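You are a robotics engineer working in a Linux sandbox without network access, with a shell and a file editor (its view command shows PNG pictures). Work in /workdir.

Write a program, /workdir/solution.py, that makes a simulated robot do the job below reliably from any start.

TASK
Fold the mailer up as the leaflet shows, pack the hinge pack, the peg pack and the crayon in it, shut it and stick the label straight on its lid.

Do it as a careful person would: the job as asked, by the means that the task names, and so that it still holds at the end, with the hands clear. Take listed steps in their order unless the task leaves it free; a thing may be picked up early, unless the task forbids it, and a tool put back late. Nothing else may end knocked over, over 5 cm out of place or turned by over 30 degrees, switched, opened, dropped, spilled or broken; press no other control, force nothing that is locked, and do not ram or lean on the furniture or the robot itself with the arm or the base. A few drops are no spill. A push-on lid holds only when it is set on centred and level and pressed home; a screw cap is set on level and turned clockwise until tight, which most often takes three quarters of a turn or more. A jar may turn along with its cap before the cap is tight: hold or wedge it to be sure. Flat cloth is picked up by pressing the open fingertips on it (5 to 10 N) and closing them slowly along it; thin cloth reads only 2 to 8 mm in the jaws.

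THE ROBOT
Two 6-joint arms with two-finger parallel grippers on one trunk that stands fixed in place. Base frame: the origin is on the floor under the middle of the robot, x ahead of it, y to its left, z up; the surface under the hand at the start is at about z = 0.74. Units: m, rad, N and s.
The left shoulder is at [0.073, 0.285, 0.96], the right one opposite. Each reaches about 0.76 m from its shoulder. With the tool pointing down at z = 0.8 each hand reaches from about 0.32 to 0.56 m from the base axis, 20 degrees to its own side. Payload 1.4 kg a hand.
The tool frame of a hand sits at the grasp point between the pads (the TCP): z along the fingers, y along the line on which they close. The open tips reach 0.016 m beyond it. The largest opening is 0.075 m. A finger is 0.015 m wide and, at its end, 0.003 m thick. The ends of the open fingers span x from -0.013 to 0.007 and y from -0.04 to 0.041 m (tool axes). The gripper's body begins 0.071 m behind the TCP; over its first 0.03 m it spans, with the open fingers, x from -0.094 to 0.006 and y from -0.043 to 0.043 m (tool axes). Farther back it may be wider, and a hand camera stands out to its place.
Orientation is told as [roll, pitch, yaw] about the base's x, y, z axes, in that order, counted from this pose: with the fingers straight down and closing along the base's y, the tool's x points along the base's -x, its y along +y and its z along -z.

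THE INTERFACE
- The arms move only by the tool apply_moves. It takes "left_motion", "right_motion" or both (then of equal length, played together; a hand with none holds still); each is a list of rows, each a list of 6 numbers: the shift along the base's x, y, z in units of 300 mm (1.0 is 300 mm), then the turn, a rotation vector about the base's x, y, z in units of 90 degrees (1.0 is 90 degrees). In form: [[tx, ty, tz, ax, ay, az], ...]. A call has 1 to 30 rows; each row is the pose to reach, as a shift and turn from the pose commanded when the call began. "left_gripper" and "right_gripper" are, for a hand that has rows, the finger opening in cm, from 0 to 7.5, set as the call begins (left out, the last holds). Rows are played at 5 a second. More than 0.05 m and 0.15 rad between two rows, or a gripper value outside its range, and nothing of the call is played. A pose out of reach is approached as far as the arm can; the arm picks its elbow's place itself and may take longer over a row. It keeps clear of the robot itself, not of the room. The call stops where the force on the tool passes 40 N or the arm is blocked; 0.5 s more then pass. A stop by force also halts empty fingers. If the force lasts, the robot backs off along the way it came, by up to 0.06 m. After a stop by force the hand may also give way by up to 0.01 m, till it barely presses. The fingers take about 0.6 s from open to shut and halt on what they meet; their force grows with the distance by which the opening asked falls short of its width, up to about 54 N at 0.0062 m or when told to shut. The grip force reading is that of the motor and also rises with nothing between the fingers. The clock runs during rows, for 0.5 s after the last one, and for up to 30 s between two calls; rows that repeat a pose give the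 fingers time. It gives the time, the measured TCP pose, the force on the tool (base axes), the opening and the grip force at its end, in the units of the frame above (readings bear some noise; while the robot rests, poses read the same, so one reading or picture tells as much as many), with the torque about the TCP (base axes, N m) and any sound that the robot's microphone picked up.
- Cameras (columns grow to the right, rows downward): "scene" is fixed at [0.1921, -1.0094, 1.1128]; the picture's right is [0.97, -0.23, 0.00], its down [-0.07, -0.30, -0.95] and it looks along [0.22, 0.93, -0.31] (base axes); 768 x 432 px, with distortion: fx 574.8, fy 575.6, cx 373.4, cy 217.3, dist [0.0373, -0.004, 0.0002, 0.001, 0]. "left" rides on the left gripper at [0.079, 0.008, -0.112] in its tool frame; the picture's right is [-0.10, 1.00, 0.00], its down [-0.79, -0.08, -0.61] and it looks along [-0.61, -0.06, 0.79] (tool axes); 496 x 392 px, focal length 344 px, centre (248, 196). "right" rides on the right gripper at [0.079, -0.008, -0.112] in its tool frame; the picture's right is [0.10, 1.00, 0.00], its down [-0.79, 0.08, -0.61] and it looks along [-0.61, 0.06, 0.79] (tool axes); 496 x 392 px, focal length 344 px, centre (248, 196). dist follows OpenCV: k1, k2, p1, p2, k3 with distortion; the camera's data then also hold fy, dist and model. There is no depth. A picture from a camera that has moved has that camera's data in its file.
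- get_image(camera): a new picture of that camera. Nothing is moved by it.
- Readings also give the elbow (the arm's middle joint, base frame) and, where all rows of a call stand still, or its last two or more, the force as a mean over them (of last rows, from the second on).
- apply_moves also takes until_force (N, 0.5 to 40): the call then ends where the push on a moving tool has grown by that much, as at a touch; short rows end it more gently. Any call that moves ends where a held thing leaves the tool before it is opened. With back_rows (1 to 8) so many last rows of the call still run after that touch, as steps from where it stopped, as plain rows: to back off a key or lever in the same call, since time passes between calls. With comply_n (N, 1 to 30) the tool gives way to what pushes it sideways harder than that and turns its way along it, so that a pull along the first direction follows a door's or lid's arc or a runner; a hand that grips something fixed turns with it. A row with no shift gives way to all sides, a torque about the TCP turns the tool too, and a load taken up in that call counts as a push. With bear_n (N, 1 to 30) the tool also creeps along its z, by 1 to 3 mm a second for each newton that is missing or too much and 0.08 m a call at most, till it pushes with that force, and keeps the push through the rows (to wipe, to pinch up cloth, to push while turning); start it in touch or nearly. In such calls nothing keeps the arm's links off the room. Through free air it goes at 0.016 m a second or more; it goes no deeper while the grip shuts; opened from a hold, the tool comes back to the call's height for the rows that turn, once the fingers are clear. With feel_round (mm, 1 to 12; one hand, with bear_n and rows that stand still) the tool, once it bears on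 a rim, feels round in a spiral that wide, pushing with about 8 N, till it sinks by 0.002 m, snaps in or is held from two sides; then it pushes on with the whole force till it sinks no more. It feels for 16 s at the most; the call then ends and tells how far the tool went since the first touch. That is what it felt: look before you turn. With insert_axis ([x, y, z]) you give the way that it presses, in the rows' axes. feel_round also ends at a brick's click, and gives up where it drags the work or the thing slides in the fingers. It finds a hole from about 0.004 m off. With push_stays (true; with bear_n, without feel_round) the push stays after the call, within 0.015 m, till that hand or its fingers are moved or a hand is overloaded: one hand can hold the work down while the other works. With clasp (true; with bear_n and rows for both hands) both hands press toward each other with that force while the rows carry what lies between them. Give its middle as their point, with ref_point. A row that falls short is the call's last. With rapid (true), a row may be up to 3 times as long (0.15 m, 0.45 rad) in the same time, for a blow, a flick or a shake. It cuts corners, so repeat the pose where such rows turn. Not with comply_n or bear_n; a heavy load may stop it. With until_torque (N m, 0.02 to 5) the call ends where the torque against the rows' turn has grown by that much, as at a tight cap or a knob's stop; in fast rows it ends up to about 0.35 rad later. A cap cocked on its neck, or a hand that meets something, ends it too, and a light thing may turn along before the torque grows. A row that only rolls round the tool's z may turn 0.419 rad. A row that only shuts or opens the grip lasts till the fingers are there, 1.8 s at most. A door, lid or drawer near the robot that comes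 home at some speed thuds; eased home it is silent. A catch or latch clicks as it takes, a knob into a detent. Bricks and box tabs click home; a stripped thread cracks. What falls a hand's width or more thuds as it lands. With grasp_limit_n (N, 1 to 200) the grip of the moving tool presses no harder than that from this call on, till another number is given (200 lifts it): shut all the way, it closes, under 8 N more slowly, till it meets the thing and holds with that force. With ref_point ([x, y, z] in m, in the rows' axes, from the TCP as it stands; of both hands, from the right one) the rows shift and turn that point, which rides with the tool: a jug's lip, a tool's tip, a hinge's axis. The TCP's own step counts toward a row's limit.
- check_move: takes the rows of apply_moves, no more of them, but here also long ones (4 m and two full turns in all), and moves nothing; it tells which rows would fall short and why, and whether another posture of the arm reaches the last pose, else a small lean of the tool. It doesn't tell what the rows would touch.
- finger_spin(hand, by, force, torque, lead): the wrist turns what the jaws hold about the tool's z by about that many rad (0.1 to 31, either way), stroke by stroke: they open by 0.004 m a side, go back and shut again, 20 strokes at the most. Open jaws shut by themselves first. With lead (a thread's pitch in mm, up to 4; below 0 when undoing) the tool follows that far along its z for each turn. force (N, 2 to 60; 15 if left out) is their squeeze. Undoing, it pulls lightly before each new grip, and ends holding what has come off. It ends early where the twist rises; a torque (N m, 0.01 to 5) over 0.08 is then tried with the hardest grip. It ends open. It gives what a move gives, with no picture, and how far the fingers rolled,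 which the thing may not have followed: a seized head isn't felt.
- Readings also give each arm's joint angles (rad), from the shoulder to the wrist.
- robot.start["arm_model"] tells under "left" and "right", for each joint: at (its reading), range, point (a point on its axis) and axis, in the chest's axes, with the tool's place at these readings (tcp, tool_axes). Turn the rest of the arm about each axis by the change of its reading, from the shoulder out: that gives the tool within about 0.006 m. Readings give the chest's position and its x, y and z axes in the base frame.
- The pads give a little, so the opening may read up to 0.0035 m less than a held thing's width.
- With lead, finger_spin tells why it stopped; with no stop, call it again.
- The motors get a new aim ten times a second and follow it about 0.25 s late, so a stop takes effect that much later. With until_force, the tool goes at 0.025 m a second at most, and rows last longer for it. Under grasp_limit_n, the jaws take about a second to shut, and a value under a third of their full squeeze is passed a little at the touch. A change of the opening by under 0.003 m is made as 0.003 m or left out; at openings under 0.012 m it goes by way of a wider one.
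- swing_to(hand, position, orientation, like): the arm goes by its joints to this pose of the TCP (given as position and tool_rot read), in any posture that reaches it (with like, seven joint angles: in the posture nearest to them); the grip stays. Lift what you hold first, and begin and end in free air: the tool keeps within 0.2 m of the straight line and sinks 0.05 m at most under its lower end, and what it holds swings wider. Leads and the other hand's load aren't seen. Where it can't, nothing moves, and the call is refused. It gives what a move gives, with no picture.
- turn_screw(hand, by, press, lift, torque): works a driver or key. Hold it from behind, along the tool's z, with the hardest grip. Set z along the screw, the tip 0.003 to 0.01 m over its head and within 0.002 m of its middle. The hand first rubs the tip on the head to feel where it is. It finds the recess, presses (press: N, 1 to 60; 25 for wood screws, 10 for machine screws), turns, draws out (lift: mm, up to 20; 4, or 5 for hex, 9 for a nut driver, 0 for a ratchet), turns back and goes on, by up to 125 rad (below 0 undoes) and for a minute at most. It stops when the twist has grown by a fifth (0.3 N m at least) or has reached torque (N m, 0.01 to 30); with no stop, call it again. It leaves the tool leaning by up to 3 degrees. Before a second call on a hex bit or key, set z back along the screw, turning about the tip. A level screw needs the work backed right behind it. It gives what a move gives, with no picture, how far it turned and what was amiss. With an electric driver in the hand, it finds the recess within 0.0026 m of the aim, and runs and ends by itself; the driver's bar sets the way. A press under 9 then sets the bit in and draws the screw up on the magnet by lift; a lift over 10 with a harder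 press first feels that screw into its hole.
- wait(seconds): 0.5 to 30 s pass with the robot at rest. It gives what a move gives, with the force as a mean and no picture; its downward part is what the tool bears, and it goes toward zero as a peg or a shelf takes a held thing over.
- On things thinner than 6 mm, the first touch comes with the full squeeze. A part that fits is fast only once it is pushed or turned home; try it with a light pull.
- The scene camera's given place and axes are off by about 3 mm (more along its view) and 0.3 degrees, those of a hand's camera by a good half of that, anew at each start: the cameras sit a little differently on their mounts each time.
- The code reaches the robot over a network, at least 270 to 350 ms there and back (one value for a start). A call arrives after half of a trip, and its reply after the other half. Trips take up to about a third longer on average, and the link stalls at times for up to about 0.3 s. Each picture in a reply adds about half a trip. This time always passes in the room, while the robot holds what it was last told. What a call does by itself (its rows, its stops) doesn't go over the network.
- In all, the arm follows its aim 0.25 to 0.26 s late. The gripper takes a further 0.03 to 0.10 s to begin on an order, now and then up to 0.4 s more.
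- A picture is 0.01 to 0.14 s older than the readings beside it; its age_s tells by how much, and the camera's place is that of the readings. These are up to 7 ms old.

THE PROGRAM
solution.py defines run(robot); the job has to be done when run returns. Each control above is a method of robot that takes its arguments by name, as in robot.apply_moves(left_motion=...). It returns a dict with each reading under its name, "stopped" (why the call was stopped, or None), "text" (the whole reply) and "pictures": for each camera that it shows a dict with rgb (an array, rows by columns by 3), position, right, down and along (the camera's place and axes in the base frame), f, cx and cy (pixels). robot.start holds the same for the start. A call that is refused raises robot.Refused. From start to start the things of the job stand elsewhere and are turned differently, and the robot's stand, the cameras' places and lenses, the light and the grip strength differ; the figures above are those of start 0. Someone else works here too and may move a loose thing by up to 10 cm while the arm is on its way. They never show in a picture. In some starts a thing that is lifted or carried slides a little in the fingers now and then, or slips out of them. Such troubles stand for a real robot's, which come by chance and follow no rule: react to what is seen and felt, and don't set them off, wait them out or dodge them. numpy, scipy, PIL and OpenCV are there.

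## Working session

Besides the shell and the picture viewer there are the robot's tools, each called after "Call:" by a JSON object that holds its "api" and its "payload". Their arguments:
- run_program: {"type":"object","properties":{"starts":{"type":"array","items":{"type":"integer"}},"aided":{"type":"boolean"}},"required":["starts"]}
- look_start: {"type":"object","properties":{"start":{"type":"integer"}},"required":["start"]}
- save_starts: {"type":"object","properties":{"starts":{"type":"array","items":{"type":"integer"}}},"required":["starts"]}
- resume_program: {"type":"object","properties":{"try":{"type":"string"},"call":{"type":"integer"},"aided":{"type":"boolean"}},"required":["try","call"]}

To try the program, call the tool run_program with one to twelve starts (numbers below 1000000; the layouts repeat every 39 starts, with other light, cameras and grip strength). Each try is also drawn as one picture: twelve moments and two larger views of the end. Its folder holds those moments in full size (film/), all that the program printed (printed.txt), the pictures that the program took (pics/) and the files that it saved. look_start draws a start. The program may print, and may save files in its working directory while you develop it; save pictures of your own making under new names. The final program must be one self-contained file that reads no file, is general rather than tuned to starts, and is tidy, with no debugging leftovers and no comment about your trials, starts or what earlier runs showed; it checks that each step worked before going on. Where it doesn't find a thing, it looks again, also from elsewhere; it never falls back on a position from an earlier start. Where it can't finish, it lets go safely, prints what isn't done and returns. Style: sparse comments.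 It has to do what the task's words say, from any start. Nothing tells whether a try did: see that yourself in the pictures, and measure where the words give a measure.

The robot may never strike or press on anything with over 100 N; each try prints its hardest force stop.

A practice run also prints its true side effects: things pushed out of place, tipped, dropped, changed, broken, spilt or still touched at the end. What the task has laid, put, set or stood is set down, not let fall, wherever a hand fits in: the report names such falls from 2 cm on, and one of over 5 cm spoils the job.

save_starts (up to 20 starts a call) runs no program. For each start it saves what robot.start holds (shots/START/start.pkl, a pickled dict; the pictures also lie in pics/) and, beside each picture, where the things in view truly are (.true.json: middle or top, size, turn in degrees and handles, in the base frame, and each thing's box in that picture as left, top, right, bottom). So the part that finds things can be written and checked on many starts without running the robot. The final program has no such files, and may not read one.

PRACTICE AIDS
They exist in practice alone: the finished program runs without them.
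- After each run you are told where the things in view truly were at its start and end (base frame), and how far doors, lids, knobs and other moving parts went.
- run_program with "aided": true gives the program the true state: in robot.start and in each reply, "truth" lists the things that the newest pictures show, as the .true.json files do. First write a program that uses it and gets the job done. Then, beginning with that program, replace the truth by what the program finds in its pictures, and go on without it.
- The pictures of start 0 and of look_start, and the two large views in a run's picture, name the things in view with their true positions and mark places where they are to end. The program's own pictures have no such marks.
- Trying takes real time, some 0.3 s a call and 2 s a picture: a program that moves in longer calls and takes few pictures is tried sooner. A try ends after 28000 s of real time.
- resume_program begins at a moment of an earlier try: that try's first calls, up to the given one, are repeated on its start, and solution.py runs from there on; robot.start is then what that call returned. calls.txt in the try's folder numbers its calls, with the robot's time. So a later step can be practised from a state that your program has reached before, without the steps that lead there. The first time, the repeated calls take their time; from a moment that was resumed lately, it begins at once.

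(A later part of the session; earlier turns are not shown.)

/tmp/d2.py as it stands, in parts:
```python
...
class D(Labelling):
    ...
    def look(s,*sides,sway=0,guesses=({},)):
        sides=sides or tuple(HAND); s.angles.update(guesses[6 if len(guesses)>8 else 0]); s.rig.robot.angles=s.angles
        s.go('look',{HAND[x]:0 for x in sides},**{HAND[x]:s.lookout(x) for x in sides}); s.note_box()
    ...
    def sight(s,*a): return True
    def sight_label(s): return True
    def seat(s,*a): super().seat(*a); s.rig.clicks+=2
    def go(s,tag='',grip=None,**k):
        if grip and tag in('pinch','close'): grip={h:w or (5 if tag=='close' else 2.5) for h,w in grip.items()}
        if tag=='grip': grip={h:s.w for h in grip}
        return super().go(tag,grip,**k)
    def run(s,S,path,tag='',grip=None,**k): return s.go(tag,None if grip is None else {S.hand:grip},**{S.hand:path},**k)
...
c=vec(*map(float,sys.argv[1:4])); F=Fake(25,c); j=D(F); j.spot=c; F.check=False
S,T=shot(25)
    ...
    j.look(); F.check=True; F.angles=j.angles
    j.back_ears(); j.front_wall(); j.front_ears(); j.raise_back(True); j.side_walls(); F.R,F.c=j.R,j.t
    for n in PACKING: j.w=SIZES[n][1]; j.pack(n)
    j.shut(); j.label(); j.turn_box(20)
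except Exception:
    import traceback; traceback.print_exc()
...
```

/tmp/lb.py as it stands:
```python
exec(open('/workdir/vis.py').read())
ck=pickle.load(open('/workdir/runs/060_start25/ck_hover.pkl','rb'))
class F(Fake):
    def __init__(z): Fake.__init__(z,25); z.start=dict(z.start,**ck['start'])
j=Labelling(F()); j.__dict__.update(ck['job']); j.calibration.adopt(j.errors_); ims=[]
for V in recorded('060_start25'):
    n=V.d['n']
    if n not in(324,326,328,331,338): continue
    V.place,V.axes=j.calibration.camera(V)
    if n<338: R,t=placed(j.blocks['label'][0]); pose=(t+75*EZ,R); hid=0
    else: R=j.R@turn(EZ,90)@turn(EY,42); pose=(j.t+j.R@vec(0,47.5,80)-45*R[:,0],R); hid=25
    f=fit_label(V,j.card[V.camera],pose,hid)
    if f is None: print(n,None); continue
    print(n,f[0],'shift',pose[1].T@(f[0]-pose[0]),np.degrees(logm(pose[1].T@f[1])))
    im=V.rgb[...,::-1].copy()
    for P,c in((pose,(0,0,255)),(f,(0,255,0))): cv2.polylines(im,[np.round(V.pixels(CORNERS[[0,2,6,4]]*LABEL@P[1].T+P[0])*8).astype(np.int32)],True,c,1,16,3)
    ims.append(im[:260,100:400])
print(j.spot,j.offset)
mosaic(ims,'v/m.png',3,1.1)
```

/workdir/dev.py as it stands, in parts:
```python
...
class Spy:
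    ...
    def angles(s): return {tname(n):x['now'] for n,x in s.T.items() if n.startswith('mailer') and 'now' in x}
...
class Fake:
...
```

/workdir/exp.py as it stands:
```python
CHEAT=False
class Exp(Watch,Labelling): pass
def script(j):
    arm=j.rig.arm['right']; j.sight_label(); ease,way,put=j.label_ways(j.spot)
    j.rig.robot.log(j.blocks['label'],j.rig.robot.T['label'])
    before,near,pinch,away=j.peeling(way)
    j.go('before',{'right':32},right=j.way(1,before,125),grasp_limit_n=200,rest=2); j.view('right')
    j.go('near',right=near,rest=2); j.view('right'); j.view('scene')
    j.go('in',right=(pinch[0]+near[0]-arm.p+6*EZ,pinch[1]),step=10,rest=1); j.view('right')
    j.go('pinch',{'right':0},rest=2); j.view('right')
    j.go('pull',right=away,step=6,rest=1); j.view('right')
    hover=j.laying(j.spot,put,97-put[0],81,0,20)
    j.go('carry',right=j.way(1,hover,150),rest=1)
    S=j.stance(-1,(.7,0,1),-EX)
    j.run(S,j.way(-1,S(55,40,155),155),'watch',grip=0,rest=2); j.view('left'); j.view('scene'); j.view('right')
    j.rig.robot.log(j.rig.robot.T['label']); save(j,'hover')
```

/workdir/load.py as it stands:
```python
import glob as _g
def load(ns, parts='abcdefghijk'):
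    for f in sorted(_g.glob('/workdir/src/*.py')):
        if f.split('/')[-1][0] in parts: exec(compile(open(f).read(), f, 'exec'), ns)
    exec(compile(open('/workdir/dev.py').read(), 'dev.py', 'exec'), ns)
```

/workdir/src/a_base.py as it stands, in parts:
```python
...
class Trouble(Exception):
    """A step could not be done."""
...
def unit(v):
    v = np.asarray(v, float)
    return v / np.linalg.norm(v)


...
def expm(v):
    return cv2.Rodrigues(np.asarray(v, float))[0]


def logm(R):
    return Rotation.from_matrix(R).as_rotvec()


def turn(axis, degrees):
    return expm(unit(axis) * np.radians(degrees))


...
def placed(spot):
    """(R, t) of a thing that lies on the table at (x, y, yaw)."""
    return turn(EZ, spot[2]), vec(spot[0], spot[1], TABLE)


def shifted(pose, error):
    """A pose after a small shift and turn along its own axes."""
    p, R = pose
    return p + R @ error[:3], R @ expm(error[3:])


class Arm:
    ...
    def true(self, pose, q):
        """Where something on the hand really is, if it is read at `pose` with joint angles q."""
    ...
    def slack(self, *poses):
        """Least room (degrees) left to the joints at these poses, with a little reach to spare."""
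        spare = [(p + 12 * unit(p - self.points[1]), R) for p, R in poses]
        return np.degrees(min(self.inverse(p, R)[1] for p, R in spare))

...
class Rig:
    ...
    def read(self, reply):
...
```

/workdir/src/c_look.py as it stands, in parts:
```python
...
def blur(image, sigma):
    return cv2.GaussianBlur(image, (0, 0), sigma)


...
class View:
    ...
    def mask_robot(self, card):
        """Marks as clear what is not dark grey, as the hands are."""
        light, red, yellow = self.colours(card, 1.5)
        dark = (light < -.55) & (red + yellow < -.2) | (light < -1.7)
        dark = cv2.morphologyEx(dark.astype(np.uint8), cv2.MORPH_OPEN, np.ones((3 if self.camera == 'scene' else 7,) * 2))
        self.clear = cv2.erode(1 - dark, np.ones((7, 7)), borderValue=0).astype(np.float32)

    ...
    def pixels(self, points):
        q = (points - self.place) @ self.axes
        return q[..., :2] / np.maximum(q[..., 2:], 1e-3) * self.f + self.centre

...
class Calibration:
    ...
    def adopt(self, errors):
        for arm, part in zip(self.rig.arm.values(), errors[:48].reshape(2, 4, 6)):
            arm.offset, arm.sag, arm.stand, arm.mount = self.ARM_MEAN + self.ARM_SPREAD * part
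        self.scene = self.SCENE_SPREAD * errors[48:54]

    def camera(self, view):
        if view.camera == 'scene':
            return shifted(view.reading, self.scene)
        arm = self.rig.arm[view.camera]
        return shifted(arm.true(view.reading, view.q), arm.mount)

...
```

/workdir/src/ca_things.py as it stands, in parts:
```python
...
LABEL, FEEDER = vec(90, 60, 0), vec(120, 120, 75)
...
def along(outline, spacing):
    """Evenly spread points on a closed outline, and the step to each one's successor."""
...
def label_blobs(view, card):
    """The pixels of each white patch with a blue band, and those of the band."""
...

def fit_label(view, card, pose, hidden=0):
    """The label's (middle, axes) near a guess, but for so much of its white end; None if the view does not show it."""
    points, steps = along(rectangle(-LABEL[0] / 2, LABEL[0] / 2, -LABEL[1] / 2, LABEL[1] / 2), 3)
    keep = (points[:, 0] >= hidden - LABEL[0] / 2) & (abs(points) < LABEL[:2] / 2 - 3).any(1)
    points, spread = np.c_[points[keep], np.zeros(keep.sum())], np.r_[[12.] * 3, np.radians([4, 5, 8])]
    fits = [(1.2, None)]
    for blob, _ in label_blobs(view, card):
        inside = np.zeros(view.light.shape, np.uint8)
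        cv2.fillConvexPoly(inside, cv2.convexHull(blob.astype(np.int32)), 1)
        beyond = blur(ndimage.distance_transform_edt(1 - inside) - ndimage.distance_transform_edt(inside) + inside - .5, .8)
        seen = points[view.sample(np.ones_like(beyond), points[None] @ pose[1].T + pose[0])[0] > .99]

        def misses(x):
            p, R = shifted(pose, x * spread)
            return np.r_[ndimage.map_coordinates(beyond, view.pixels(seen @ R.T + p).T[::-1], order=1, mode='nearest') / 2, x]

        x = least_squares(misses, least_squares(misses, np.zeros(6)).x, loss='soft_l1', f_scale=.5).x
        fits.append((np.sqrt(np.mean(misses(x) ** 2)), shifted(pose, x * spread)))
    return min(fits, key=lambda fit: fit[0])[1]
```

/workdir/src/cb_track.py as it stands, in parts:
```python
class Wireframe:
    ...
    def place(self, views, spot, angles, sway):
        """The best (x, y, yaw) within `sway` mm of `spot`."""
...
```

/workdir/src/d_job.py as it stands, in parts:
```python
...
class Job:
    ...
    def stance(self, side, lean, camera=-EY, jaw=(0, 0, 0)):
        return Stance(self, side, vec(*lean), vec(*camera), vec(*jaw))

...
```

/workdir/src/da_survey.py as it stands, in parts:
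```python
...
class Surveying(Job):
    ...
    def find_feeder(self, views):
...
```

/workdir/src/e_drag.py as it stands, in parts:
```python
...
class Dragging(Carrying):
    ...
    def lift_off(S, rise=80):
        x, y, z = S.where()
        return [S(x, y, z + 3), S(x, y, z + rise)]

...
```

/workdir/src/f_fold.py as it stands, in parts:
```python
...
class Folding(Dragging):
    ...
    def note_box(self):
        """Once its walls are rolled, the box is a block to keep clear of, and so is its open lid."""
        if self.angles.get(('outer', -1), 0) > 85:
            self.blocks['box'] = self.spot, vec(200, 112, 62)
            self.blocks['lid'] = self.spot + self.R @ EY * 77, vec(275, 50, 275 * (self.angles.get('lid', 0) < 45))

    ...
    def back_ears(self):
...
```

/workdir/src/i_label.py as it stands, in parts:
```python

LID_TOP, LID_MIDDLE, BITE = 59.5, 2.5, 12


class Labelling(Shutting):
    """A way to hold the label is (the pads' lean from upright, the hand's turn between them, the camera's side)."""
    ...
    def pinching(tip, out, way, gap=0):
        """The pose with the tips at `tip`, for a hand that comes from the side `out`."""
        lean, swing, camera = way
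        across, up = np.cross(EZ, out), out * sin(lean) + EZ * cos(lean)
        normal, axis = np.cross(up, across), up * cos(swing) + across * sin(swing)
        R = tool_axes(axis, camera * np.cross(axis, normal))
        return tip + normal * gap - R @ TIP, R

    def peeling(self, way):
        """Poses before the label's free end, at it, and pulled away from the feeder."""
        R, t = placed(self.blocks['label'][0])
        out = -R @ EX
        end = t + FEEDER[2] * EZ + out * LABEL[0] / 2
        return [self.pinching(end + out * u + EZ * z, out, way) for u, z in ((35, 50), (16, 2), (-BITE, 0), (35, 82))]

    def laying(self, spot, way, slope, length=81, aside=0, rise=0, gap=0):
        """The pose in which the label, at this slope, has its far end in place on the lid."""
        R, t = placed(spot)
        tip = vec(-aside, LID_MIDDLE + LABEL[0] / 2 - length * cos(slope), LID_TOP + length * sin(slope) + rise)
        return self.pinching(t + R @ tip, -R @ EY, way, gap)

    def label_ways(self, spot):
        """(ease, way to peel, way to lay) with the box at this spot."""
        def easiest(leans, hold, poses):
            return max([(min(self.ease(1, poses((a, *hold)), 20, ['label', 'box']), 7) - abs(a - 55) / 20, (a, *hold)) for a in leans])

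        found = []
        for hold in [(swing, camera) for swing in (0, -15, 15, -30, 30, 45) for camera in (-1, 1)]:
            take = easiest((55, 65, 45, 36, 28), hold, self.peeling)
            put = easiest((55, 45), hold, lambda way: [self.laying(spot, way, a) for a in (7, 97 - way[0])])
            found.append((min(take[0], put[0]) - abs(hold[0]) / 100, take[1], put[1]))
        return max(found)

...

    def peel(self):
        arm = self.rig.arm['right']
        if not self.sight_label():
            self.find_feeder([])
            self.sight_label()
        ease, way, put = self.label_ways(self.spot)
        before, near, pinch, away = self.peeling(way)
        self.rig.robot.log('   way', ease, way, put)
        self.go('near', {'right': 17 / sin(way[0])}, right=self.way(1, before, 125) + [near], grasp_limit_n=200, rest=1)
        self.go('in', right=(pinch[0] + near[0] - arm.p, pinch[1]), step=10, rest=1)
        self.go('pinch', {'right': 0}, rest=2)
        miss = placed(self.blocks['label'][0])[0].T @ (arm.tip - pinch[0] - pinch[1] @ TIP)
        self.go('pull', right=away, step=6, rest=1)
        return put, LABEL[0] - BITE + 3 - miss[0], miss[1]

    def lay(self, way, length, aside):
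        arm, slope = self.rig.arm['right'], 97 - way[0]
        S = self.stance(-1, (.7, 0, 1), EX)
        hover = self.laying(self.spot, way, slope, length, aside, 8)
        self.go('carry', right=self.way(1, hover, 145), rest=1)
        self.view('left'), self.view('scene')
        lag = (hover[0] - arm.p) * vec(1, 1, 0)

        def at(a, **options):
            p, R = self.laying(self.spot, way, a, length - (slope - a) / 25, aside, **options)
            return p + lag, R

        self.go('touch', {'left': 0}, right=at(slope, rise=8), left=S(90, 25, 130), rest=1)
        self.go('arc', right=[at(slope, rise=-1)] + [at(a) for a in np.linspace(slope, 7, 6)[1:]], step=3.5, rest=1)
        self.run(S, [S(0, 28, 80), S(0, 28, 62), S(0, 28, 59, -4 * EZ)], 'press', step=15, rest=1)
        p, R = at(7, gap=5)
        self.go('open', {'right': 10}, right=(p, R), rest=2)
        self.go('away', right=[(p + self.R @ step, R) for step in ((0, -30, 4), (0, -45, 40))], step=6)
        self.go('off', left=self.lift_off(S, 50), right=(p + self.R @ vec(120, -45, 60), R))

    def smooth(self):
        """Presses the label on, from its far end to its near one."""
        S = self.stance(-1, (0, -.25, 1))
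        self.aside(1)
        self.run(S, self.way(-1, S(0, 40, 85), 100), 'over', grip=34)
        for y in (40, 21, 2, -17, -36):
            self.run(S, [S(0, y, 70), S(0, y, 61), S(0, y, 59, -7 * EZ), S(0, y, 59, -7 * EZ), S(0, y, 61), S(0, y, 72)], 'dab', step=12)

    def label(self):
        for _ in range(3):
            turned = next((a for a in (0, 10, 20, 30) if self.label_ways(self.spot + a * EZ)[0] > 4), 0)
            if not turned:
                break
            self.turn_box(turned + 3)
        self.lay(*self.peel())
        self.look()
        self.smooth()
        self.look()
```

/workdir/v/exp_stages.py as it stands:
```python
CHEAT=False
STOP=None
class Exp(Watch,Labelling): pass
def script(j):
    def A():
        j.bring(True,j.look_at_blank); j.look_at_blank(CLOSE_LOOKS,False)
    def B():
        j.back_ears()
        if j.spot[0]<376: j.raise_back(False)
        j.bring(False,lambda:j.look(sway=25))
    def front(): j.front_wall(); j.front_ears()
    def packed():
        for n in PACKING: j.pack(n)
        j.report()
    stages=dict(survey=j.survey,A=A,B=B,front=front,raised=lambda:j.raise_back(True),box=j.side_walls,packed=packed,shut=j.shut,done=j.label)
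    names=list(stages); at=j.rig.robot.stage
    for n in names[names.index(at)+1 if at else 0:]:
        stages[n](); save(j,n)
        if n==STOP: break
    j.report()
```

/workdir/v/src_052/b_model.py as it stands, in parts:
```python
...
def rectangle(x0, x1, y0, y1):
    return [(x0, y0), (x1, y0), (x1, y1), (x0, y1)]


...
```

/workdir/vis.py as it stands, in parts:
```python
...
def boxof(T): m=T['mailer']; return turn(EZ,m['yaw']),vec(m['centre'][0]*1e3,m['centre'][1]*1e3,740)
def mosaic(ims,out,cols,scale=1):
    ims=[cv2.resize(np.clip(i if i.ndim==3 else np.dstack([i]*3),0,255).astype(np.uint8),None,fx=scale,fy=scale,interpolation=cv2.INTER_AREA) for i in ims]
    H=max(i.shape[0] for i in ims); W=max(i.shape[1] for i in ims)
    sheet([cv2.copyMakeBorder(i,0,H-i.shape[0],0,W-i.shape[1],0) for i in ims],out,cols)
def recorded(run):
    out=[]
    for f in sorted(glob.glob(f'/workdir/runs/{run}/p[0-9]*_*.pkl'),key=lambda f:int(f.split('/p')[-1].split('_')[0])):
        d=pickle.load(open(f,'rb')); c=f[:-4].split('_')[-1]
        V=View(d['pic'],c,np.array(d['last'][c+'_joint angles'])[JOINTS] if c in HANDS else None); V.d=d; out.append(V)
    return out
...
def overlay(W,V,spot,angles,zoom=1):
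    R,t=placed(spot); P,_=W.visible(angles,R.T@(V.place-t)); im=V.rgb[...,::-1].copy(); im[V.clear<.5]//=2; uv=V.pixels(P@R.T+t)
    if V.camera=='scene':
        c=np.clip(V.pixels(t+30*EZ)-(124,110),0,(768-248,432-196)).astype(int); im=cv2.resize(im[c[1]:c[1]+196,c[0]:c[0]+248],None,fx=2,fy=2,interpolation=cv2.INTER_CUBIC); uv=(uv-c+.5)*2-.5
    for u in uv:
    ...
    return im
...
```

View /workdir/v/m.png

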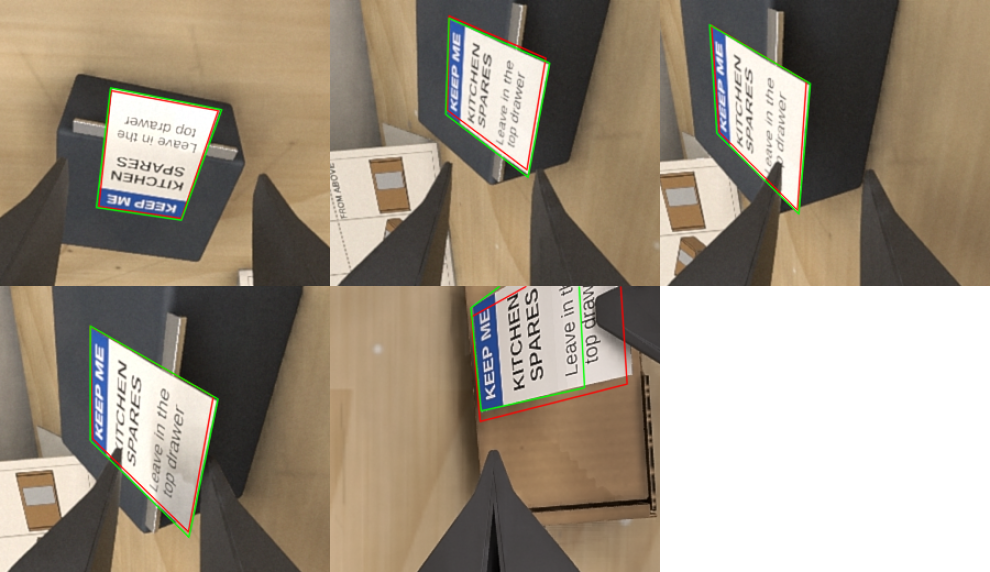

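```bash
cd /workdir && python - <<'EOF'
p='src/ca_things.py'; s=open(p).read()
a=s.index('def fit_label')
s=s[:a]+'''def fit_label(view, card, pose):
    """The label's (middle, axes) near a guess, its x toward the blue band; None if the view does not show it."""
    points = along(rectangle(-LABEL[0] / 2, LABEL[0] / 2, -LABEL[1] / 2, LABEL[1] / 2), 3)[0]
    points, spread = np.c_[points, np.zeros(len(points))], np.r_[[12.] * 3, np.radians([4, 5, 8])]
    fits = [(.8, None)]
    for blob, _ in label_blobs(view, card):
        inside = np.zeros(view.light.shape, np.uint8)
        cv2.fillConvexPoly(inside, cv2.convexHull(blob.astype(np.int32)), 1)
        beyond = blur(ndimage.distance_transform_edt(1 - inside) - ndimage.distance_transform_edt(inside) + inside - .5, .8)

        def misses(x):
            p, R = shifted(pose, x * spread)
            return np.r_[ndimage.map_coordinates(beyond, view.pixels(points @ R.T + p).T[::-1], order=1, mode='nearest') / 2, x]

        x = np.zeros(6)
        for scale in (10, 1.5, .5):
            x = least_squares(misses, x, loss='cauchy', f_scale=scale).x
        fits.append((np.percentile(abs(misses(x)), 70) + (x @ x) / 40, shifted(pose, x * spread)))
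    return min(fits, key=lambda fit: fit[0])[1]
'''
open(p,'w').write(s)

p='src/i_label.py'; s=open(p).read()
s=s.replace("LID_TOP, LID_MIDDLE, BITE = 59.5, 2.5, 12","LID_TOP, LID_MIDDLE, BITE = 59.5, 2.5, 12\nFREE_LENGTH = LABEL[0] - BITE + 2.5")
a=s.index('    def laying'); b=s.index('    def label_ways')
s=s[:a]+'''    def laying(self, spot, way, slope, rise=0, gap=0):
        """The pose in which the label, at this slope, has its far end in place on the lid."""
        R, t = placed(spot)
        tip = vec(0, LID_MIDDLE + LABEL[0] / 2 - FREE_LENGTH * cos(slope), LID_TOP + FREE_LENGTH * sin(slope) + rise)
        return self.pinching(t + R @ tip, -R @ EY, way, gap)

'''+s[b:]
a=s.index('    def peel(self)'); b=s.index('    def smooth')
s=s[:a]+'''    def peel(self):
        """Pinches the label's free end and pulls it off the feeder. Returns the way to lay it."""
        arm = self.rig.arm['right']
        for _ in range(4):
            if not self.sight_label():
                self.find_feeder([])
                self.sight_label()
            _, way, put = self.label_ways(self.spot)
            self.rig.robot.log('   way', _, way, put)
            before, near, pinch, away = self.peeling(way)
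            R, t = placed(self.blocks['label'][0])
            self.go('near', {'right': 17 / sin(way[0])}, right=self.way(1, before, 125) + [near], grasp_limit_n=200, rest=2)
            seen = fit_label(self.view('right'), self.card['right'], (t + FEEDER[2] * EZ, R))
            if seen is None:
                self.go('back', right=before)
                continue
            shift = seen[0] - t - FEEDER[2] * EZ - (seen[1] - R) @ EX * LABEL[0] / 2
            self.rig.robot.log('   shift', shift)
            if abs(shift).max() > 5:
                self.go('near', right=(near[0] + shift, near[1]), step=10, rest=1)
            self.go('in', right=(pinch[0] + shift + arm.aim[0] - arm.p, pinch[1]), step=10, rest=1)
            self.go('pinch', {'right': 0}, rest=2)
            self.go('pull', right=(away[0] + shift, away[1]), step=6, rest=1)
            if not any(fit_label(self.view(camera), self.card[camera], seen) for camera in ('right', 'scene')):
                return put
        raise Trouble('the label could not be peeled off its feeder')

    def watch_lid(self):
        """Has the left hand's camera look straight down on the lid."""
        def at(pitch):
            return self.stance(-1, (.7, pitch, 1), -EX)(36, 40 - 90 * pitch, 172)

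        self.go('watch', {'left': 0}, left=self.way(-1, at(self.easiest(-1, (0, -.15, .15, -.3), lambda c: [at(c)], 0, 4)), 172), rest=2)
        view = self.view('left')
        view.mask_robot(self.card['left'])
        before = self.spot
        self.spot = self.wireframe.place([view], self.spot, self.angles, 7)
        self.rig.robot.log('   WATCH', self.spot - before)

    def aim_label(self, way):
        """Brings the label over the lid and sees how it hangs in the fingers. Returns what lays it true."""
        arm, slope = self.rig.arm['right'], 97 - way[0]
        far = self.t + self.R @ vec(0, LID_MIDDLE + LABEL[0] / 2, LID_TOP)
        axes = self.R @ turn(EZ, 90) @ turn(EY, slope)
        p0, R0 = self.laying(self.spot, way, slope)
        planned = end = R0.T @ (far - p0)
        twist, lag = np.eye(3), np.zeros(3)

        def at(a, rise=0, gap=0):
            p, R = self.laying(self.spot, way, a, rise, gap)
            return p + R @ (planned - twist @ end) + lag + self.R @ EY * (slope - a) / 25, R @ twist

        self.go('carry', right=self.way(1, at(slope, 20), 140), rest=2)
        for _ in range(4):
            seen = fit_label(self.view('left'), self.card['left'], (far + 15 * EZ - axes @ EX * LABEL[0] / 2, axes))
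            if seen is None:
                break
            tip = seen[0] + seen[1] @ EX * LABEL[0] / 2
            self.rig.robot.log('   AIM', self.R.T @ (tip - far), np.degrees(logm(axes.T @ seen[1])))
            if np.linalg.norm((tip - far)[:2]) < 1.5 and abs(seen[1][:, 1] @ self.R @ EY) < sin(1.2) and tip[2] - far[2] < 16:
                break
            end, lag = arm.R.T @ (tip - arm.p), (arm.aim[0] - arm.p) * vec(1, 1, 0)
            twist = expm(np.cross(arm.R.T @ seen[1][:, 1], R0.T @ axes[:, 1]))
            self.go('aim', right=at(slope, 12), step=6, rest=2)
        return at

    def lay(self, way):
        """Rolls the label down on the lid from its far end, and has the left hand hold it while the right lets go."""
        self.watch_lid()
        at, S = self.aim_label(way), self.stance(-1, (.3, 0, 1), -EX)
        self.go('arc', right=[at(97 - way[0], -1)] + [at(a) for a in np.linspace(97 - way[0], 7, 6)[1:]], step=3.5, rest=1)
        self.view('left')
        self.run(S, [S(0, 28, 110), S(0, 28, 75), S(0, 28, 62), S(0, 28, 59, -4 * EZ)], 'press', step=15, rest=1)
        p, R = at(7, gap=5)
        self.go('open', {'right': 10}, right=(p, R), rest=2)
        self.go('away', right=[(p + self.R @ step, R) for step in ((0, -30, 4), (0, -45, 40))], step=6)
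        self.go('off', left=self.lift_off(S, 50), right=(p + self.R @ vec(120, -45, 60), R))

'''+s[b:]
s=s.replace("        self.lay(*self.peel())\n        self.look()\n","        self.lay(self.peel())\n")
open(p,'w').write(s)
EOF
cp v/exp_stages.py exp.py; python /tmp/lb.py 2>&1 | tail -3; sed -i 's/,pose,hid)/,pose)/' /tmp/lb.py; python /tmp/lb.py
sed -i 's/    def sight_label(s): return True/    def sight_label(s): return True\n    def watch_lid(s):\n        s.wireframe.place=lambda v,sp,*a:sp; s.view=lambda c:type("V",(),dict(mask_robot=lambda *a:0))(); s.card=dict(left=0,right=0,scene=0); super().watch_lid()/' /tmp/d2.py
cat > /tmp/d3.py <<'EOF'
src=open('/tmp/d2.py').read()
a=src.index("    j.back_ears();"); b=src.index("except Exception")
src=src[:a]+"""    j.card=dict(left=0,right=0,scene=0); cnt=[0]
    def fit_label(v,c,pose):
        cnt[0]+=1; return pose if cnt[0] in(1,4) else None
    j.angles.update({**{(p,s):90 for p in('outer','top','inner','front ear','back ear') for s in(-1,1)},'front':90,'back':90,'lid':90,'tuck':90,('wing',1):103,('wing',-1):103}); j.note_box()
    j.lay(j.peel()); j.smooth()
"""+src[b:]
exec(src)
EOF
python /tmp/d3.py 411 0 -84; python /tmp/d3.py 400 0 -55;  python /tmp/d3.py 430 20 -95
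```

```text
  File "/tmp/lb.py", line 12, in <module>
    f=fit_label(V,j.card[V.camera],pose,hid)
TypeError: fit_label() takes 3 positional arguments but 4 were given
324 [ 558.8 -333.5  821.7] shift [-5.1 -0.7  6.7] [-0.4  0.5 -0.7]
326 [ 557.4 -332.8  819.2] shift [-6.6 -0.2  4.2] [ 0.8 -0.3 -0.1]
328 [ 560.3 -334.   816.9] shift [-3.6 -0.9  1.9] [ 0.5 -0.9 -0.4]
331 [ 560.5 -334.   817. ] shift [-3.4 -0.9  2. ] [ 1.  -0.3 -0.2]
338 None
[419.4  -1.3 -83.9] [7.5 0.3 0.2]
6 watch l:2
9 press l:-8
12 off l:-8
14 over l:-8
19 dab t59 l:41 l.tip-/L=3 l.tip+/L=3
6 watch l:-30
9 press l:-41
12 off l:-42
14 over l:-42
19 dab t61 l:32 l.tip-/L=4 l.tip+/L=3
9 press l:8
12 off l:8
14 over l:8
19 dab t59 l:44 l.tip-/L=3 l.tip+/L=3
```

```bash
cd /workdir && python - <<'EOF'
p='src/i_label.py'; s=open(p).read()
s=s.replace("""        \"\"\"Has the left hand's camera look straight down on the lid.\"\"\"""","""        \"\"\"Has the left hand's camera look down on the lid.\"\"\"""")
s=s.replace("self.stance(-1, (.7, pitch, 1), -EX)(36, 40 - 90 * pitch, 172)","self.stance(-1, (0, pitch, 1), EX)(6, 40 - 60 * pitch, 195)")
s=s.replace("self.easiest(-1, (0, -.15, .15, -.3), lambda c: [at(c)], 0, 4)), 172)","self.easiest(-1, (0, -.15, -.3), lambda c: [at(c)], 0, 4)), 150)")
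s=s.replace("self.stance(-1, (.3, 0, 1), -EX)","self.stance(-1, (.4, 0, 1), EX)")
open(p,'w').write(s)
EOF
python /tmp/d3.py 411 0 -84; python /tmp/d3.py 400 0 -55;  python /tmp/d3.py 430 -20 -95
```

```text
6 watch l:-57
9 press l:-57
19 dab t58 l:41 l.tip-/L=3 l.tip+/L=3
6 watch l:-57
9 press l:-9
19 dab t60 l:32 l.tip-/L=4 l.tip+/L=3
6 watch l:-57
9 press l:-57
19 dab t59 l:39 l.tip-/L=4 l.tip+/L=4
```

```bash
cd /workdir && cat > /tmp/t1.py <<'EOF'
exec(open('/workdir/vis.py').read())
F=Fake(25); j=Labelling(F); arm=j.rig.arm['left']
print(np.degrees(arm.limits).T)
for spot in ((411,0,-84),(400,0,-55),(430,-20,-95)):
  j.spot=vec(*spot); print(spot)
  for cam in ((1,0,0),(1,-.5,0),(-1,-.5,0),(-1,-1,0),(0,-1,0)):
    for lean in (0,.2,.4,.7):
      print(cam,lean,[[int(arm.slack(j.stance(-1,(lean,p,1),cam)(10,40,z))) for p in (0,-.2,-.4,-.6)] for z in (150,170,195)])
EOF
python /tmp/t1.py
```

```text
[[-148.  -88.    2.  -88.    2. -118.]
 [ 173.  118.  175.   88.  178.  118.]]
(411, 0, -84)
(1, 0, 0) 0 [[-57, 9, 28, 41], [-57, 0, 23, 36], [-57, -57, 16, 31]]
(1, 0, 0) 0.2 [[7, 28, 43, 54], [-57, 24, 39, 50], [-57, 17, 33, 45]]
(1, 0, 0) 0.4 [[25, 42, 55, 66], [20, 38, 51, 62], [13, 32, 45, 56]]
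(1, 0, 0) 0.7 [[43, 57, 67, 65], [38, 53, 65, 65], [33, 48, 60, 65]]
(1, -0.5, 0) 0 [[-57, -57, 25, 38], [-57, -57, 20, 34], [-57, -57, 12, 28]]
(1, -0.5, 0) 0.2 [[-57, 25, 40, 52], [-57, 20, 36, 48], [-57, 12, 30, 43]]
(1, -0.5, 0) 0.4 [[21, 39, 53, 64], [16, 34, 48, 59], [7, 28, 43, 54]]
(1, -0.5, 0) 0.7 [[39, 54, 66, 70], [35, 50, 62, 72], [29, 44, 57, 67]]
(-1, -0.5, 0) 0 [[4, 14, 12, 10], [-1, 14, 12, 10], [-57, 13, 12, 10]]
(-1, -0.5, 0) 0.2 [[20, 18, 16, 14], [16, 18, 16, 14], [10, 18, 16, 14]]
(-1, -0.5, 0) 0.4 [[24, 22, 20, 18], [24, 22, 20, 18], [24, 22, 20, 18]]
(-1, -0.5, 0) 0.7 [[27, 26, 24, 23], [27, 26, 24, 23], [27, 26, 24, 23]]
(-1, -1, 0) 0 [[-3, 20, 30, 28], [-57, 15, 30, 28], [-57, 8, 25, 28]]
(-1, -1, 0) 0.2 [[17, 35, 33, 31], [12, 30, 33, 31], [5, 24, 33, 31]]
(-1, -1, 0) 0.4 [[31, 39, 36, 33], [26, 39, 36, 33], [20, 37, 36, 33]]
(-1, -1, 0) 0.7 [[46, 43, 39, 36], [42, 43, 39, 36], [36, 43, 39, 36]]
(0, -1, 0) 0 [[-57, 8, 28, 41], [-57, -1, 23, 37], [-57, -57, 16, 31]]
(0, -1, 0) 0.2 [[4, 27, 43, 55], [-57, 23, 38, 50], [-57, 16, 33, 45]]
(0, -1, 0) 0.4 [[23, 41, 54, 66], [18, 36, 50, 61], [11, 31, 45, 56]]
(0, -1, 0) 0.7 [[40, 56, 68, 68], [36, 51, 64, 70], [31, 46, 59, 69]]
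(400, 0, -55)
(1, 0, 0) 0 [[-57, 1, 10, 14], [-57, -57, 3, 9], [-57, -57, -57, 1]]
(1, 0, 0) 0.2 [[21, 28, 32, 35], [16, 23, 28, 31], [8, 16, 22, 25]]
(1, 0, 0) 0.4 [[40, 46, 50, 53], [35, 41, 46, 48], [30, 36, 40, 43]]
(1, 0, 0) 0.7 [[62, 67, 69, 66], [58, 63, 67, 66], [52, 57, 61, 64]]
(1, -0.5, 0) 0 [[-57, 0, 9, 14], [-57, -57, 3, 9], [-57, -57, -57, 0]]
(1, -0.5, 0) 0.2 [[20, 27, 32, 35], [15, 22, 28, 31], [7, 16, 21, 25]]
(1, -0.5, 0) 0.4 [[39, 45, 50, 52], [35, 41, 45, 48], [29, 35, 40, 43]]
(1, -0.5, 0) 0.7 [[61, 67, 70, 68], [57, 62, 66, 68], [52, 57, 60, 63]]
(-1, -0.5, 0) 0 [[-12, -17, -21, -26], [-12, -17, -21, -26], [-12, -17, -21, -26]]
(-1, -0.5, 0) 0.2 [[-10, -13, -17, -20], [-10, -13, -17, -20], [-10, -13, -17, -20]]
(-1, -0.5, 0) 0.4 [[-8, -10, -12, -14], [-8, -10, -12, -14], [-8, -10, -12, -14]]
(-1, -0.5, 0) 0.7 [[-5, -5, -5, -6], [-5, -5, -5, -6], [-5, -5, -5, -6]]
(-1, -1, 0) 0 [[7, 2, -2, -8], [7, 2, -2, -8], [3, 2, -2, -8]]
(-1, -1, 0) 0.2 [[9, 5, 1, -3], [9, 5, 1, -3], [9, 5, 1, -3]]
(-1, -1, 0) 0.4 [[11, 8, 5, 1], [11, 8, 5, 1], [11, 8, 5, 1]]
(-1, -1, 0) 0.7 [[14, 12, 10, 7], [14, 12, 10, 7], [14, 12, 10, 7]]
(0, -1, 0) 0 [[5, 13, 19, 23], [-1, 8, 14, 18], [-57, 0, 7, 12]]
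(0, -1, 0) 0.2 [[27, 34, 39, 42], [23, 29, 34, 38], [16, 24, 29, 32]]
(0, -1, 0) 0.4 [[45, 49, 46, 43], [40, 47, 46, 43], [35, 41, 46, 43]]
(0, -1, 0) 0.7 [[53, 49, 46, 43], [53, 49, 46, 43], [53, 49, 46, 43]]
(430, -20, -95)
(1, 0, 0) 0 [[-57, -57, 27, 43], [-57, -57, 21, 39], [-57, -57, 13, 34]]
(1, 0, 0) 0.2 [[-57, 20, 40, 55], [-57, 14, 36, 51], [-57, -57, 30, 46]]
(1, 0, 0) 0.4 [[-57, 34, 51, 59], [-57, 29, 47, 59], [-57, 22, 41, 55]]
(1, 0, 0) 0.7 [[27, 47, 57, 56], [22, 43, 57, 56], [14, 37, 53, 56]]
(1, -0.5, 0) 0 [[-57, -57, 21, 40], [-57, -57, 15, 36], [-57, -57, -57, 30]]
(1, -0.5, 0) 0.2 [[-57, 11, 37, 52], [-57, -57, 32, 48], [-57, -57, 25, 42]]
(1, -0.5, 0) 0.4 [[-57, 28, 47, 61], [-57, 23, 43, 57], [-57, 14, 37, 52]]
(1, -0.5, 0) 0.7 [[19, 42, 58, 71], [12, 38, 54, 67], [-57, 32, 49, 62]]
(-1, -0.5, 0) 0 [[-57, 16, 23, 21], [-57, 10, 23, 21], [-57, -1, 23, 21]]
(-1, -0.5, 0) 0.2 [[0, 28, 27, 25], [-57, 24, 27, 25], [-57, 18, 27, 25]]
(-1, -0.5, 0) 0.4 [[18, 32, 30, 28], [12, 32, 30, 28], [3, 29, 30, 28]]
(-1, -0.5, 0) 0.7 [[31, 36, 34, 32], [27, 36, 34, 32], [21, 36, 34, 32]]
(-1, -1, 0) 0 [[-57, 8, 33, 39], [-57, -57, 28, 39], [-57, -57, 22, 39]]
(-1, -1, 0) 0.2 [[-57, 25, 43, 41], [-57, 20, 40, 41], [-57, 12, 34, 41]]
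(-1, -1, 0) 0.4 [[10, 35, 46, 43], [-57, 31, 46, 43], [-57, 25, 43, 43]]
(-1, -1, 0) 0.7 [[26, 47, 49, 46], [22, 42, 49, 46], [15, 37, 49, 46]]
(0, -1, 0) 0 [[-57, -57, 23, 41], [-57, -57, 16, 37], [-57, -57, -57, 31]]
(0, -1, 0) 0.2 [[-57, 11, 37, 53], [-57, -57, 32, 48], [-57, -57, 26, 43]]
(0, -1, 0) 0.4 [[-57, 28, 47, 61], [-57, 22, 43, 57], [-57, 14, 37, 52]]
(0, -1, 0) 0.7 [[17, 41, 58, 70], [8, 37, 54, 67], [-57, 31, 48, 62]]
```

```bash
cd /workdir && python - <<'EOF'
p='src/i_label.py'; s=open(p).read()
a=s.index('    def watch_lid'); b=s.index("        view = self.view('left')\n        view.mask")
s=s[:a]+'''    def watch_lid(self):
        """Has the left hand's camera look down on the lid. Returns the stance in which that hand then presses."""
        def watching(camera, pitch):
            return self.stance(-1, (.7, pitch, 1), camera)(*vec(0, 22, 98) + 100 * unit((.7, pitch, 1)))

        def pressing(camera):
            return self.stance(-1, (.3, -.1, 1), camera)

        choices = [((-1, -back, 0), pitch) for back in (.4, .7, 1.1, 1.6) for pitch in (.1, 0, -.15)]
        choice = self.easiest(-1, choices, lambda c: [watching(*c), pressing(c[0])(0, 28, 110)], 0, 5)
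        self.go('watch', {'left': 0}, left=self.way(-1, watching(*choice), 150), rest=2)
'''+s[b:]
s=s.replace("""        self.rig.robot.log('   WATCH', self.spot - before)
""","""        self.rig.robot.log('   WATCH', self.spot - before)
        return pressing(choice[0])
""")
s=s.replace("""        self.watch_lid()
        at, S = self.aim_label(way), self.stance(-1, (.4, 0, 1), EX)
""","""        S, at = self.watch_lid(), self.aim_label(way)
""")
open(p,'w').write(s)
EOF
sed -i 's/super().watch_lid()/return super().watch_lid()/' /tmp/d2.py
python /tmp/d3.py 411 0 -84; python /tmp/d3.py 400 0 -55;  python /tmp/d3.py 430 -20 -95
```

```text
19 dab t58 l:41 l.tip-/L=3 l.tip+/L=3
9 press l:9
12 off l:9
14 over l:9
19 dab t59 l:32 l.tip-/L=4 l.tip+/L=3
19 dab t57 l:39 l.tip-/L=4 l.tip+/L=4
```

Call:
{"api": "resume_program", "payload": {"try": "059_start25", "call": 321, "aided": true}}

```text
start 25: the program ran to its end; ended at 874 s after 31 calls; force stops 0; side effects: none; picture: runs/061_start25/film.png
truly, at the start (base frame, m): mailer middle [0.401, -0.025, 0.741], turned -102.0 degrees; hinge pack middle [0.4, 0.317, 0.75], turned -66.0 degrees; mailer inside top [0.405, -0.026, 0.743], turned -102.0 degrees; peg pack middle [0.509, 0.283, 0.749], turned 38.0 degrees; crayon middle [0.332, -0.349, 0.749], turned -53.0 degrees; label middle [0.552, -0.335, 0.815], turned -100.0 degrees; mailer right wall top middle [0.368, -0.182, 0.741], turned to 0.0 degrees (shut 90.0, open 0.0); mailer right inner wall middle [0.361, -0.213, 0.741], turned to 0.0 degrees (shut 90.0, open 0.0); mailer left front ear middle [0.346, 0.108, 0.741], turned to -0.0 degrees (shut 90.0, open 0.0); mailer right outer wall middle [0.375, -0.15, 0.741],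 turned to -0.0 degrees (shut 90.0, open 0.0); mailer right back ear middle [0.456, -0.158, 0.741], turned to 0.0 degrees (shut 90.0, open 0.0); mailer right front ear middle [0.297, -0.124, 0.741], turned to -0.0 degrees (shut 90.0, open 0.0); mailer left outer wall middle [0.428, 0.099, 0.741], turned to -0.0 degrees (shut 90.0, open 0.0); mailer left wall top middle [0.435, 0.131, 0.741], turned to 0.0 degrees (shut 90.0, open 0.0); mailer front wall middle [0.32, -0.008, 0.741], turned to 0.0 degrees (shut 90.0, open 0.0); mailer left inner wall middle [0.441, 0.162, 0.741], turned to 0.0 degrees (shut 90.0, open 0.0)
truly, at the end (base frame, m): label middle [0.41, -0.006, 0.799], turned -84.0 degrees; mailer left wall top middle [0.402, 0.093, 0.8], turned to 86.2 degrees (shut 90.0, open 0.0); mailer right wall top middle [0.42, -0.096, 0.8], turned to 84.0 degrees (shut 90.0, open 0.0); mailer left outer wall middle [0.401, 0.097, 0.771], turned to 89.5 degrees (shut 90.0, open 0.0); mailer left inner wall middle [0.402, 0.09, 0.771], turned to 93.1 degrees (shut 90.0, open 0.0); mailer right outer wall middle [0.42, -0.099, 0.771], turned to 89.5 degrees (shut 90.0, open 0.0); mailer left lid wing middle [0.404, 0.081, 0.777], turned to 103.3 degrees (shut 90.0, open 0.0); mailer right inner wall middle [0.42, -0.092, 0.772], turned to 95.3 degrees (shut 90.0, open 0.0); mailer right lid wing middle [0.42, -0.083, 0.776], turned to 102.8 degrees (shut 90.0, open 0.0); mailer lid middle [0.411, -0.001, 0.797], turned to 91.5 degrees (shut 90.0, open 0.0); mailer front wall middle [0.357, -0.007, 0.77], turned to 89.4 degrees (shut 90.0, open 0.0); mailer tuck flap middle [0.36, -0.006, 0.769], turned to 88.0 degrees (shut 90.0, open 0.0); label feeder middle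 [0.59, -0.342, 0.777], turned -100.0 degrees
truly, parts that move: mailer right wall top turns from 90 (shut) to 0 (open) degrees: 0 at the start, 0 to 84 on the way, 84 at the end; mailer right inner wall turns from 90 (shut) to 0 (open) degrees: 0 at the start, 0 to 95.3 on the way, 95.3 at the end; mailer left front ear turns from 90 (shut) to 0 (open) degrees: -0 at the start, -0 to -0 on the way, -0 at the end; mailer right outer wall turns from 90 (shut) to 0 (open) degrees: -0 at the start, -0 to 89.5 on the way, 89.5 at the end; mailer right back ear turns from 90 (shut) to 0 (open) degrees: 0 at the start, 0 to 0 on the way, 0 at the end; mailer right front ear turns from 90 (shut) to 0 (open) degrees: -0 at the start, -0 to -0 on the way, -0 at the end; mailer left outer wall turns from 90 (shut) to 0 (open) degrees: -0 at the start, -0 to 89.5 on the way, 89.5 at the end; mailer left wall top turns from 90 (shut) to 0 (open) degrees: 0 at the start, 0 to 86.2 on the way, 86.2 at the end
(np.float64(0.0), '059_start25', 'shut')
```

```bash
cd /workdir; cut -c1-150 runs/061_start25/log.txt; ls runs/061_start25/*.pkl | tr '\n' ' '
```

```text
resumed 059_start25 shut
   choice (50, 150, 0.15) 10
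322 aside t796 L(-345,-92,169) d(-2,1,-1) F(1,2,0) g0  
323 over t800 R(333,54,153) d(-2,0,3) F(-1,-0,-0) g75  
324 img right 
   way 3.331966897157249 (55, 0, -1) (55, 0, -1)
325 near t807 R(330,47,76) d(-0,-3,-1) F(0,-0,-1) g21  
326 img right 
   shift [-1.5  0.3  0.1]
327 in t809 R(337,78,78) d(-0,0,2) F(0,-0,0) g21  
328 pinch t811 R(338,81,85) d(1,3,9) F(1,-0,2) g0  
329 pull t816 R(325,32,156) d(1,2,-1) F(-0,1,-0) g0  
330 img right 
331 img scene 
   choice ((-1, -0.4, 0), 0.1) 10
332 watch t822 L(-60,29,180) d(-3,-1,1) F(-0,-1,1) g0  
333 img left 
   WATCH [-1.3 -2.3 -0.1]
334 carry t827 R(1,-12,135) d(1,1,2) F(0,-0,1) g0  
335 img left 
336 arc t833 R(-1,-29,72) d(-1,2,3) F(-0,0,-0) g0  
337 img left 
338 press t837 L(-1,27,63) d(10,9,23) F(-0,1,5) g0  
339 open t839 R(0,-29,71) d(0,-0,-3) F(-0,0,-2) g10  
340 away t842 R(1,-73,110) d(1,0,-4) F(-0,-0,-2) g10  
341 off t845 L(-2,27,110) d(-1,0,-3) F(1,2,-1) g0 R(119,-74,132) d(-1,-1,-1) F(-2,-1,-0) g10  
342 aside t849 R(312,-162,170) d(0,-1,-0) F(-0,-2,-1) g10  
343 over t853 L(1,41,89) d(1,1,4) F(0,-0,-0) g34  
344 dab t856 L(-2,39,66) d(-2,-1,-6) F(1,-1,0) g34  
345 dab t859 L(-3,20,67) d(-3,-1,-5) F(-1,-1,0) g34  
346 dab t863 L(-3,0,66) d(-3,-2,-6) F(-2,1,-0) g34  
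347 dab t866 L(-2,-18,66) d(-2,-1,-6) F(1,1,1) g34  
348 dab t869 L(-2,-37,65) d(-2,-1,-7) F(-0,0,-1) g34  
349 look t872 L(-193,-67,169) d(2,3,-1) F(1,0,0) g0 R(195,-69,171) d(0,1,1) F(-1,-1,0) g0  
350 img left 
351 img right 
352 img scene 
   LOOK err [ 0.2  0.1 -0.3] moved [0.6 3.  0. ] score 1.60 
== done at call 352, real 192s
   CHECK hinge(-43,-0,13) y-90 t0 peg p(10,-3,12) y89 t0 crayo(57,-3,12) y-89 t0 label(5,-2,59) y0 t3
runs/061_start25/ck_done.pkl runs/061_start25/look_352.pkl runs/061_start25/p324_right.pkl runs/061_start25/p326_right.pkl runs/061_start25/p330_right.pkl runs/061_start25/p331_scene.pkl runs/061_start25/p333_left.pkl runs/061_start25/p335_left.pkl runs/061_start25/p337_left.pkl runs/061_start25/p350_left.pkl runs/061_start25/p351_right.pkl runs/061_start25/p352_scene.pkl runs/061_start25/rec.pkl 
```

```bash
cd /workdir && cat > /tmp/lb.py <<'EOF'
exec(open('/workdir/vis.py').read())
run=sys.argv[1]; ns=list(map(int,sys.argv[2].split(',')))
ck=pickle.load(open(f'/workdir/runs/{run}/ck_done.pkl','rb'))
class F(Fake):
    def __init__(z): Fake.__init__(z,25); z.start=dict(z.start,**ck['start'])
j=Labelling(F()); j.__dict__.update(ck['job']); j.calibration.adopt(j.errors_); ims=[]
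for V in recorded(run):
    n=V.d['n']
    if n not in ns: continue
    V.place,V.axes=j.calibration.camera(V); V.mask_robot(j.card[V.camera])
    if n==ns[0]:
        sp=j.wireframe.place([V],j.spot,j.angles,7); print(j.spot,sp,j.offset); ims.append(overlay(j.wireframe,V,sp,j.angles)); j.spot=sp; continue
    R=j.R@turn(EZ,90)@turn(EY,42); pose=(j.t+j.R@vec(0,47.5,75)-45*R[:,0],R)
    f=fit_label(V,j.card[V.camera],pose); T=V.d['T']; Rb,tb=boxof(T); print('true',Rb.T@(np.array(T['label']['centre'])*1e3-tb),T['label']['tilt'],T['label']['yaw'])
    im=V.rgb[...,::-1].copy()
    for b,band in label_blobs(V,j.card[V.camera]): cv2.polylines(im,[cv2.convexHull(b.astype(np.int32))],True,(255,0,255),1); print(len(b),len(band))
    if f is not None: print(n,j.R.T@(f[0]-j.t),'far',j.R.T@(f[0]+45*f[1][:,0]-j.t),np.degrees(logm(pose[1].T@f[1])))
    for P,c in((pose,(0,0,255)),(f,(0,255,0))):
        if P is not None: cv2.polylines(im,[np.round(V.pixels(CORNERS[[0,2,6,4]]*LABEL@P[1].T+P[0])*8).astype(np.int32)],True,c,1,16,3)
    ims.append(im)
mosaic(ims,'v/m.png',3,1.)
EOF
python /tmp/lb.py 061_start25 333,335,337
```

```text
[418.7  -0.6 -84. ] [418.1  -3.5 -84.1] [7.5 0.3 0.2]
true [  5.2  11.5 112. ] 42 -84.0
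8328 869
8096 858
true [ 5.2  1.5 68. ] 2 -84.0
9010 1184
8812 1184
```

View /workdir/v/m.png

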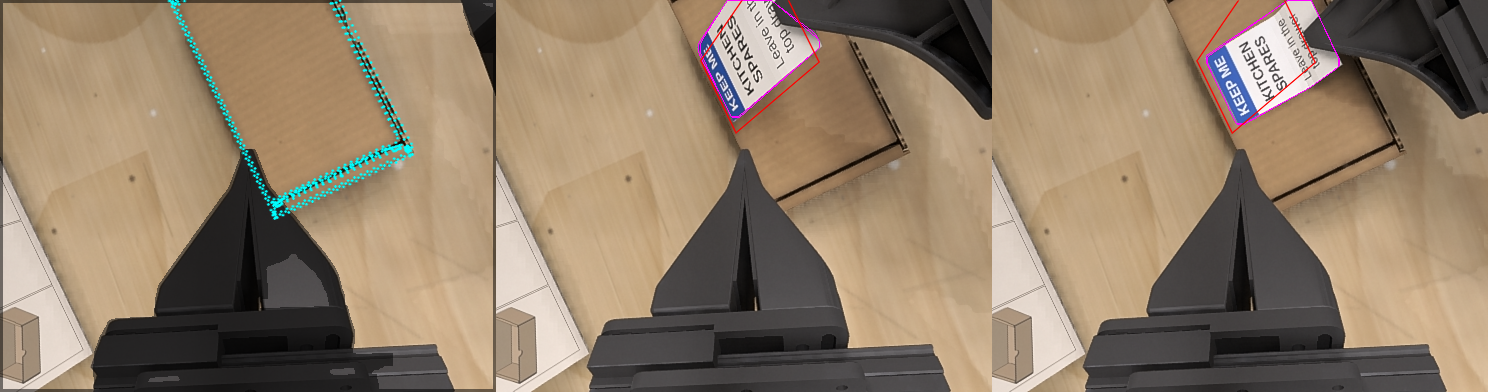

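```bash
cd /workdir && python - <<'EOF'
p='src/ca_things.py'; s=open(p).read()
a=s.index('        def misses(x):\n            p, R = shifted(pose')
s=s[:a]+'''        beyond = np.pad(beyond[2:-2, 2:-2], 2, constant_values=np.nan)

        def gaps(x):
            p, R = shifted(pose, x * spread)
            return ndimage.map_coordinates(beyond, view.pixels(points @ R.T + p).T[::-1], order=1, mode='nearest') / 2

        x = np.zeros(6)
        for scale in (10, 1.5, .5):
            x = least_squares(lambda x: np.r_[np.nan_to_num(gaps(x)), x], x, loss='cauchy', f_scale=scale).x
        fits.append((np.percentile(np.nan_to_num(abs(gaps(x)), nan=9), 60) + x @ x / 40, shifted(pose, x * spread)))
    return min(fits, key=lambda fit: fit[0])[1]
'''
s=s.replace("inside - .5, .8)\n\n        beyond","inside - .5, .8)\n        beyond")
open(p,'w').write(s)
p='src/i_label.py'; s=open(p).read()
s=s.replace("(*vec(0, 22, 98) + 100 * unit((.7, pitch, 1)))","(*vec(-12, 10, 108) + 108 * unit((.7, pitch, 1)))")
s=s.replace("self.way(1, at(slope, 20), 140)","self.way(1, at(slope, 15), 140)")
open(p,'w').write(s)
EOF
sed -n '/^def fit_label/,$p' src/ca_things.py; python /tmp/lb.py 061_start25 333,335; python /tmp/d3.py 411 0 -84; python /tmp/d3.py 400 0 -55;  python /tmp/d3.py 430 -20 -95
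```

```text
def fit_label(view, card, pose):
    """The label's (middle, axes) near a guess, its x toward the blue band; None if the view does not show it."""
    points = along(rectangle(-LABEL[0] / 2, LABEL[0] / 2, -LABEL[1] / 2, LABEL[1] / 2), 3)[0]
    points, spread = np.c_[points, np.zeros(len(points))], np.r_[[12.] * 3, np.radians([4, 5, 8])]
    fits = [(.8, None)]
    for blob, _ in label_blobs(view, card):
        inside = np.zeros(view.light.shape, np.uint8)
        cv2.fillConvexPoly(inside, cv2.convexHull(blob.astype(np.int32)), 1)
        beyond = blur(ndimage.distance_transform_edt(1 - inside) - ndimage.distance_transform_edt(inside) + inside - .5, .8)
        beyond = np.pad(beyond[2:-2, 2:-2], 2, constant_values=np.nan)

        def gaps(x):
            p, R = shifted(pose, x * spread)
            return ndimage.map_coordinates(beyond, view.pixels(points @ R.T + p).T[::-1], order=1, mode='nearest') / 2

        x = np.zeros(6)
        for scale in (10, 1.5, .5):
            x = least_squares(lambda x: np.r_[np.nan_to_num(gaps(x)), x], x, loss='cauchy', f_scale=scale).x
        fits.append((np.percentile(np.nan_to_num(abs(gaps(x)), nan=9), 60) + x @ x / 40, shifted(pose, x * spread)))
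    return min(fits, key=lambda fit: fit[0])[1]
[418.7  -0.6 -84. ] [418.1  -3.5 -84.1] [7.5 0.3 0.2]
true [  5.2  11.5 112. ] 42 -84.0
8328 869
8096 858
335 [  6.3  13.7 108.7] far [ 8.5 45.3 76.7] [-1.8  3.4 -2.7]
19 dab t58 l:41 l.tip-/L=3 l.tip+/L=3
9 press l:9
12 off l:9
14 over l:9
19 dab t59 l:32 l.tip-/L=4 l.tip+/L=3
19 dab t57 l:39 l.tip-/L=4 l.tip+/L=4
```

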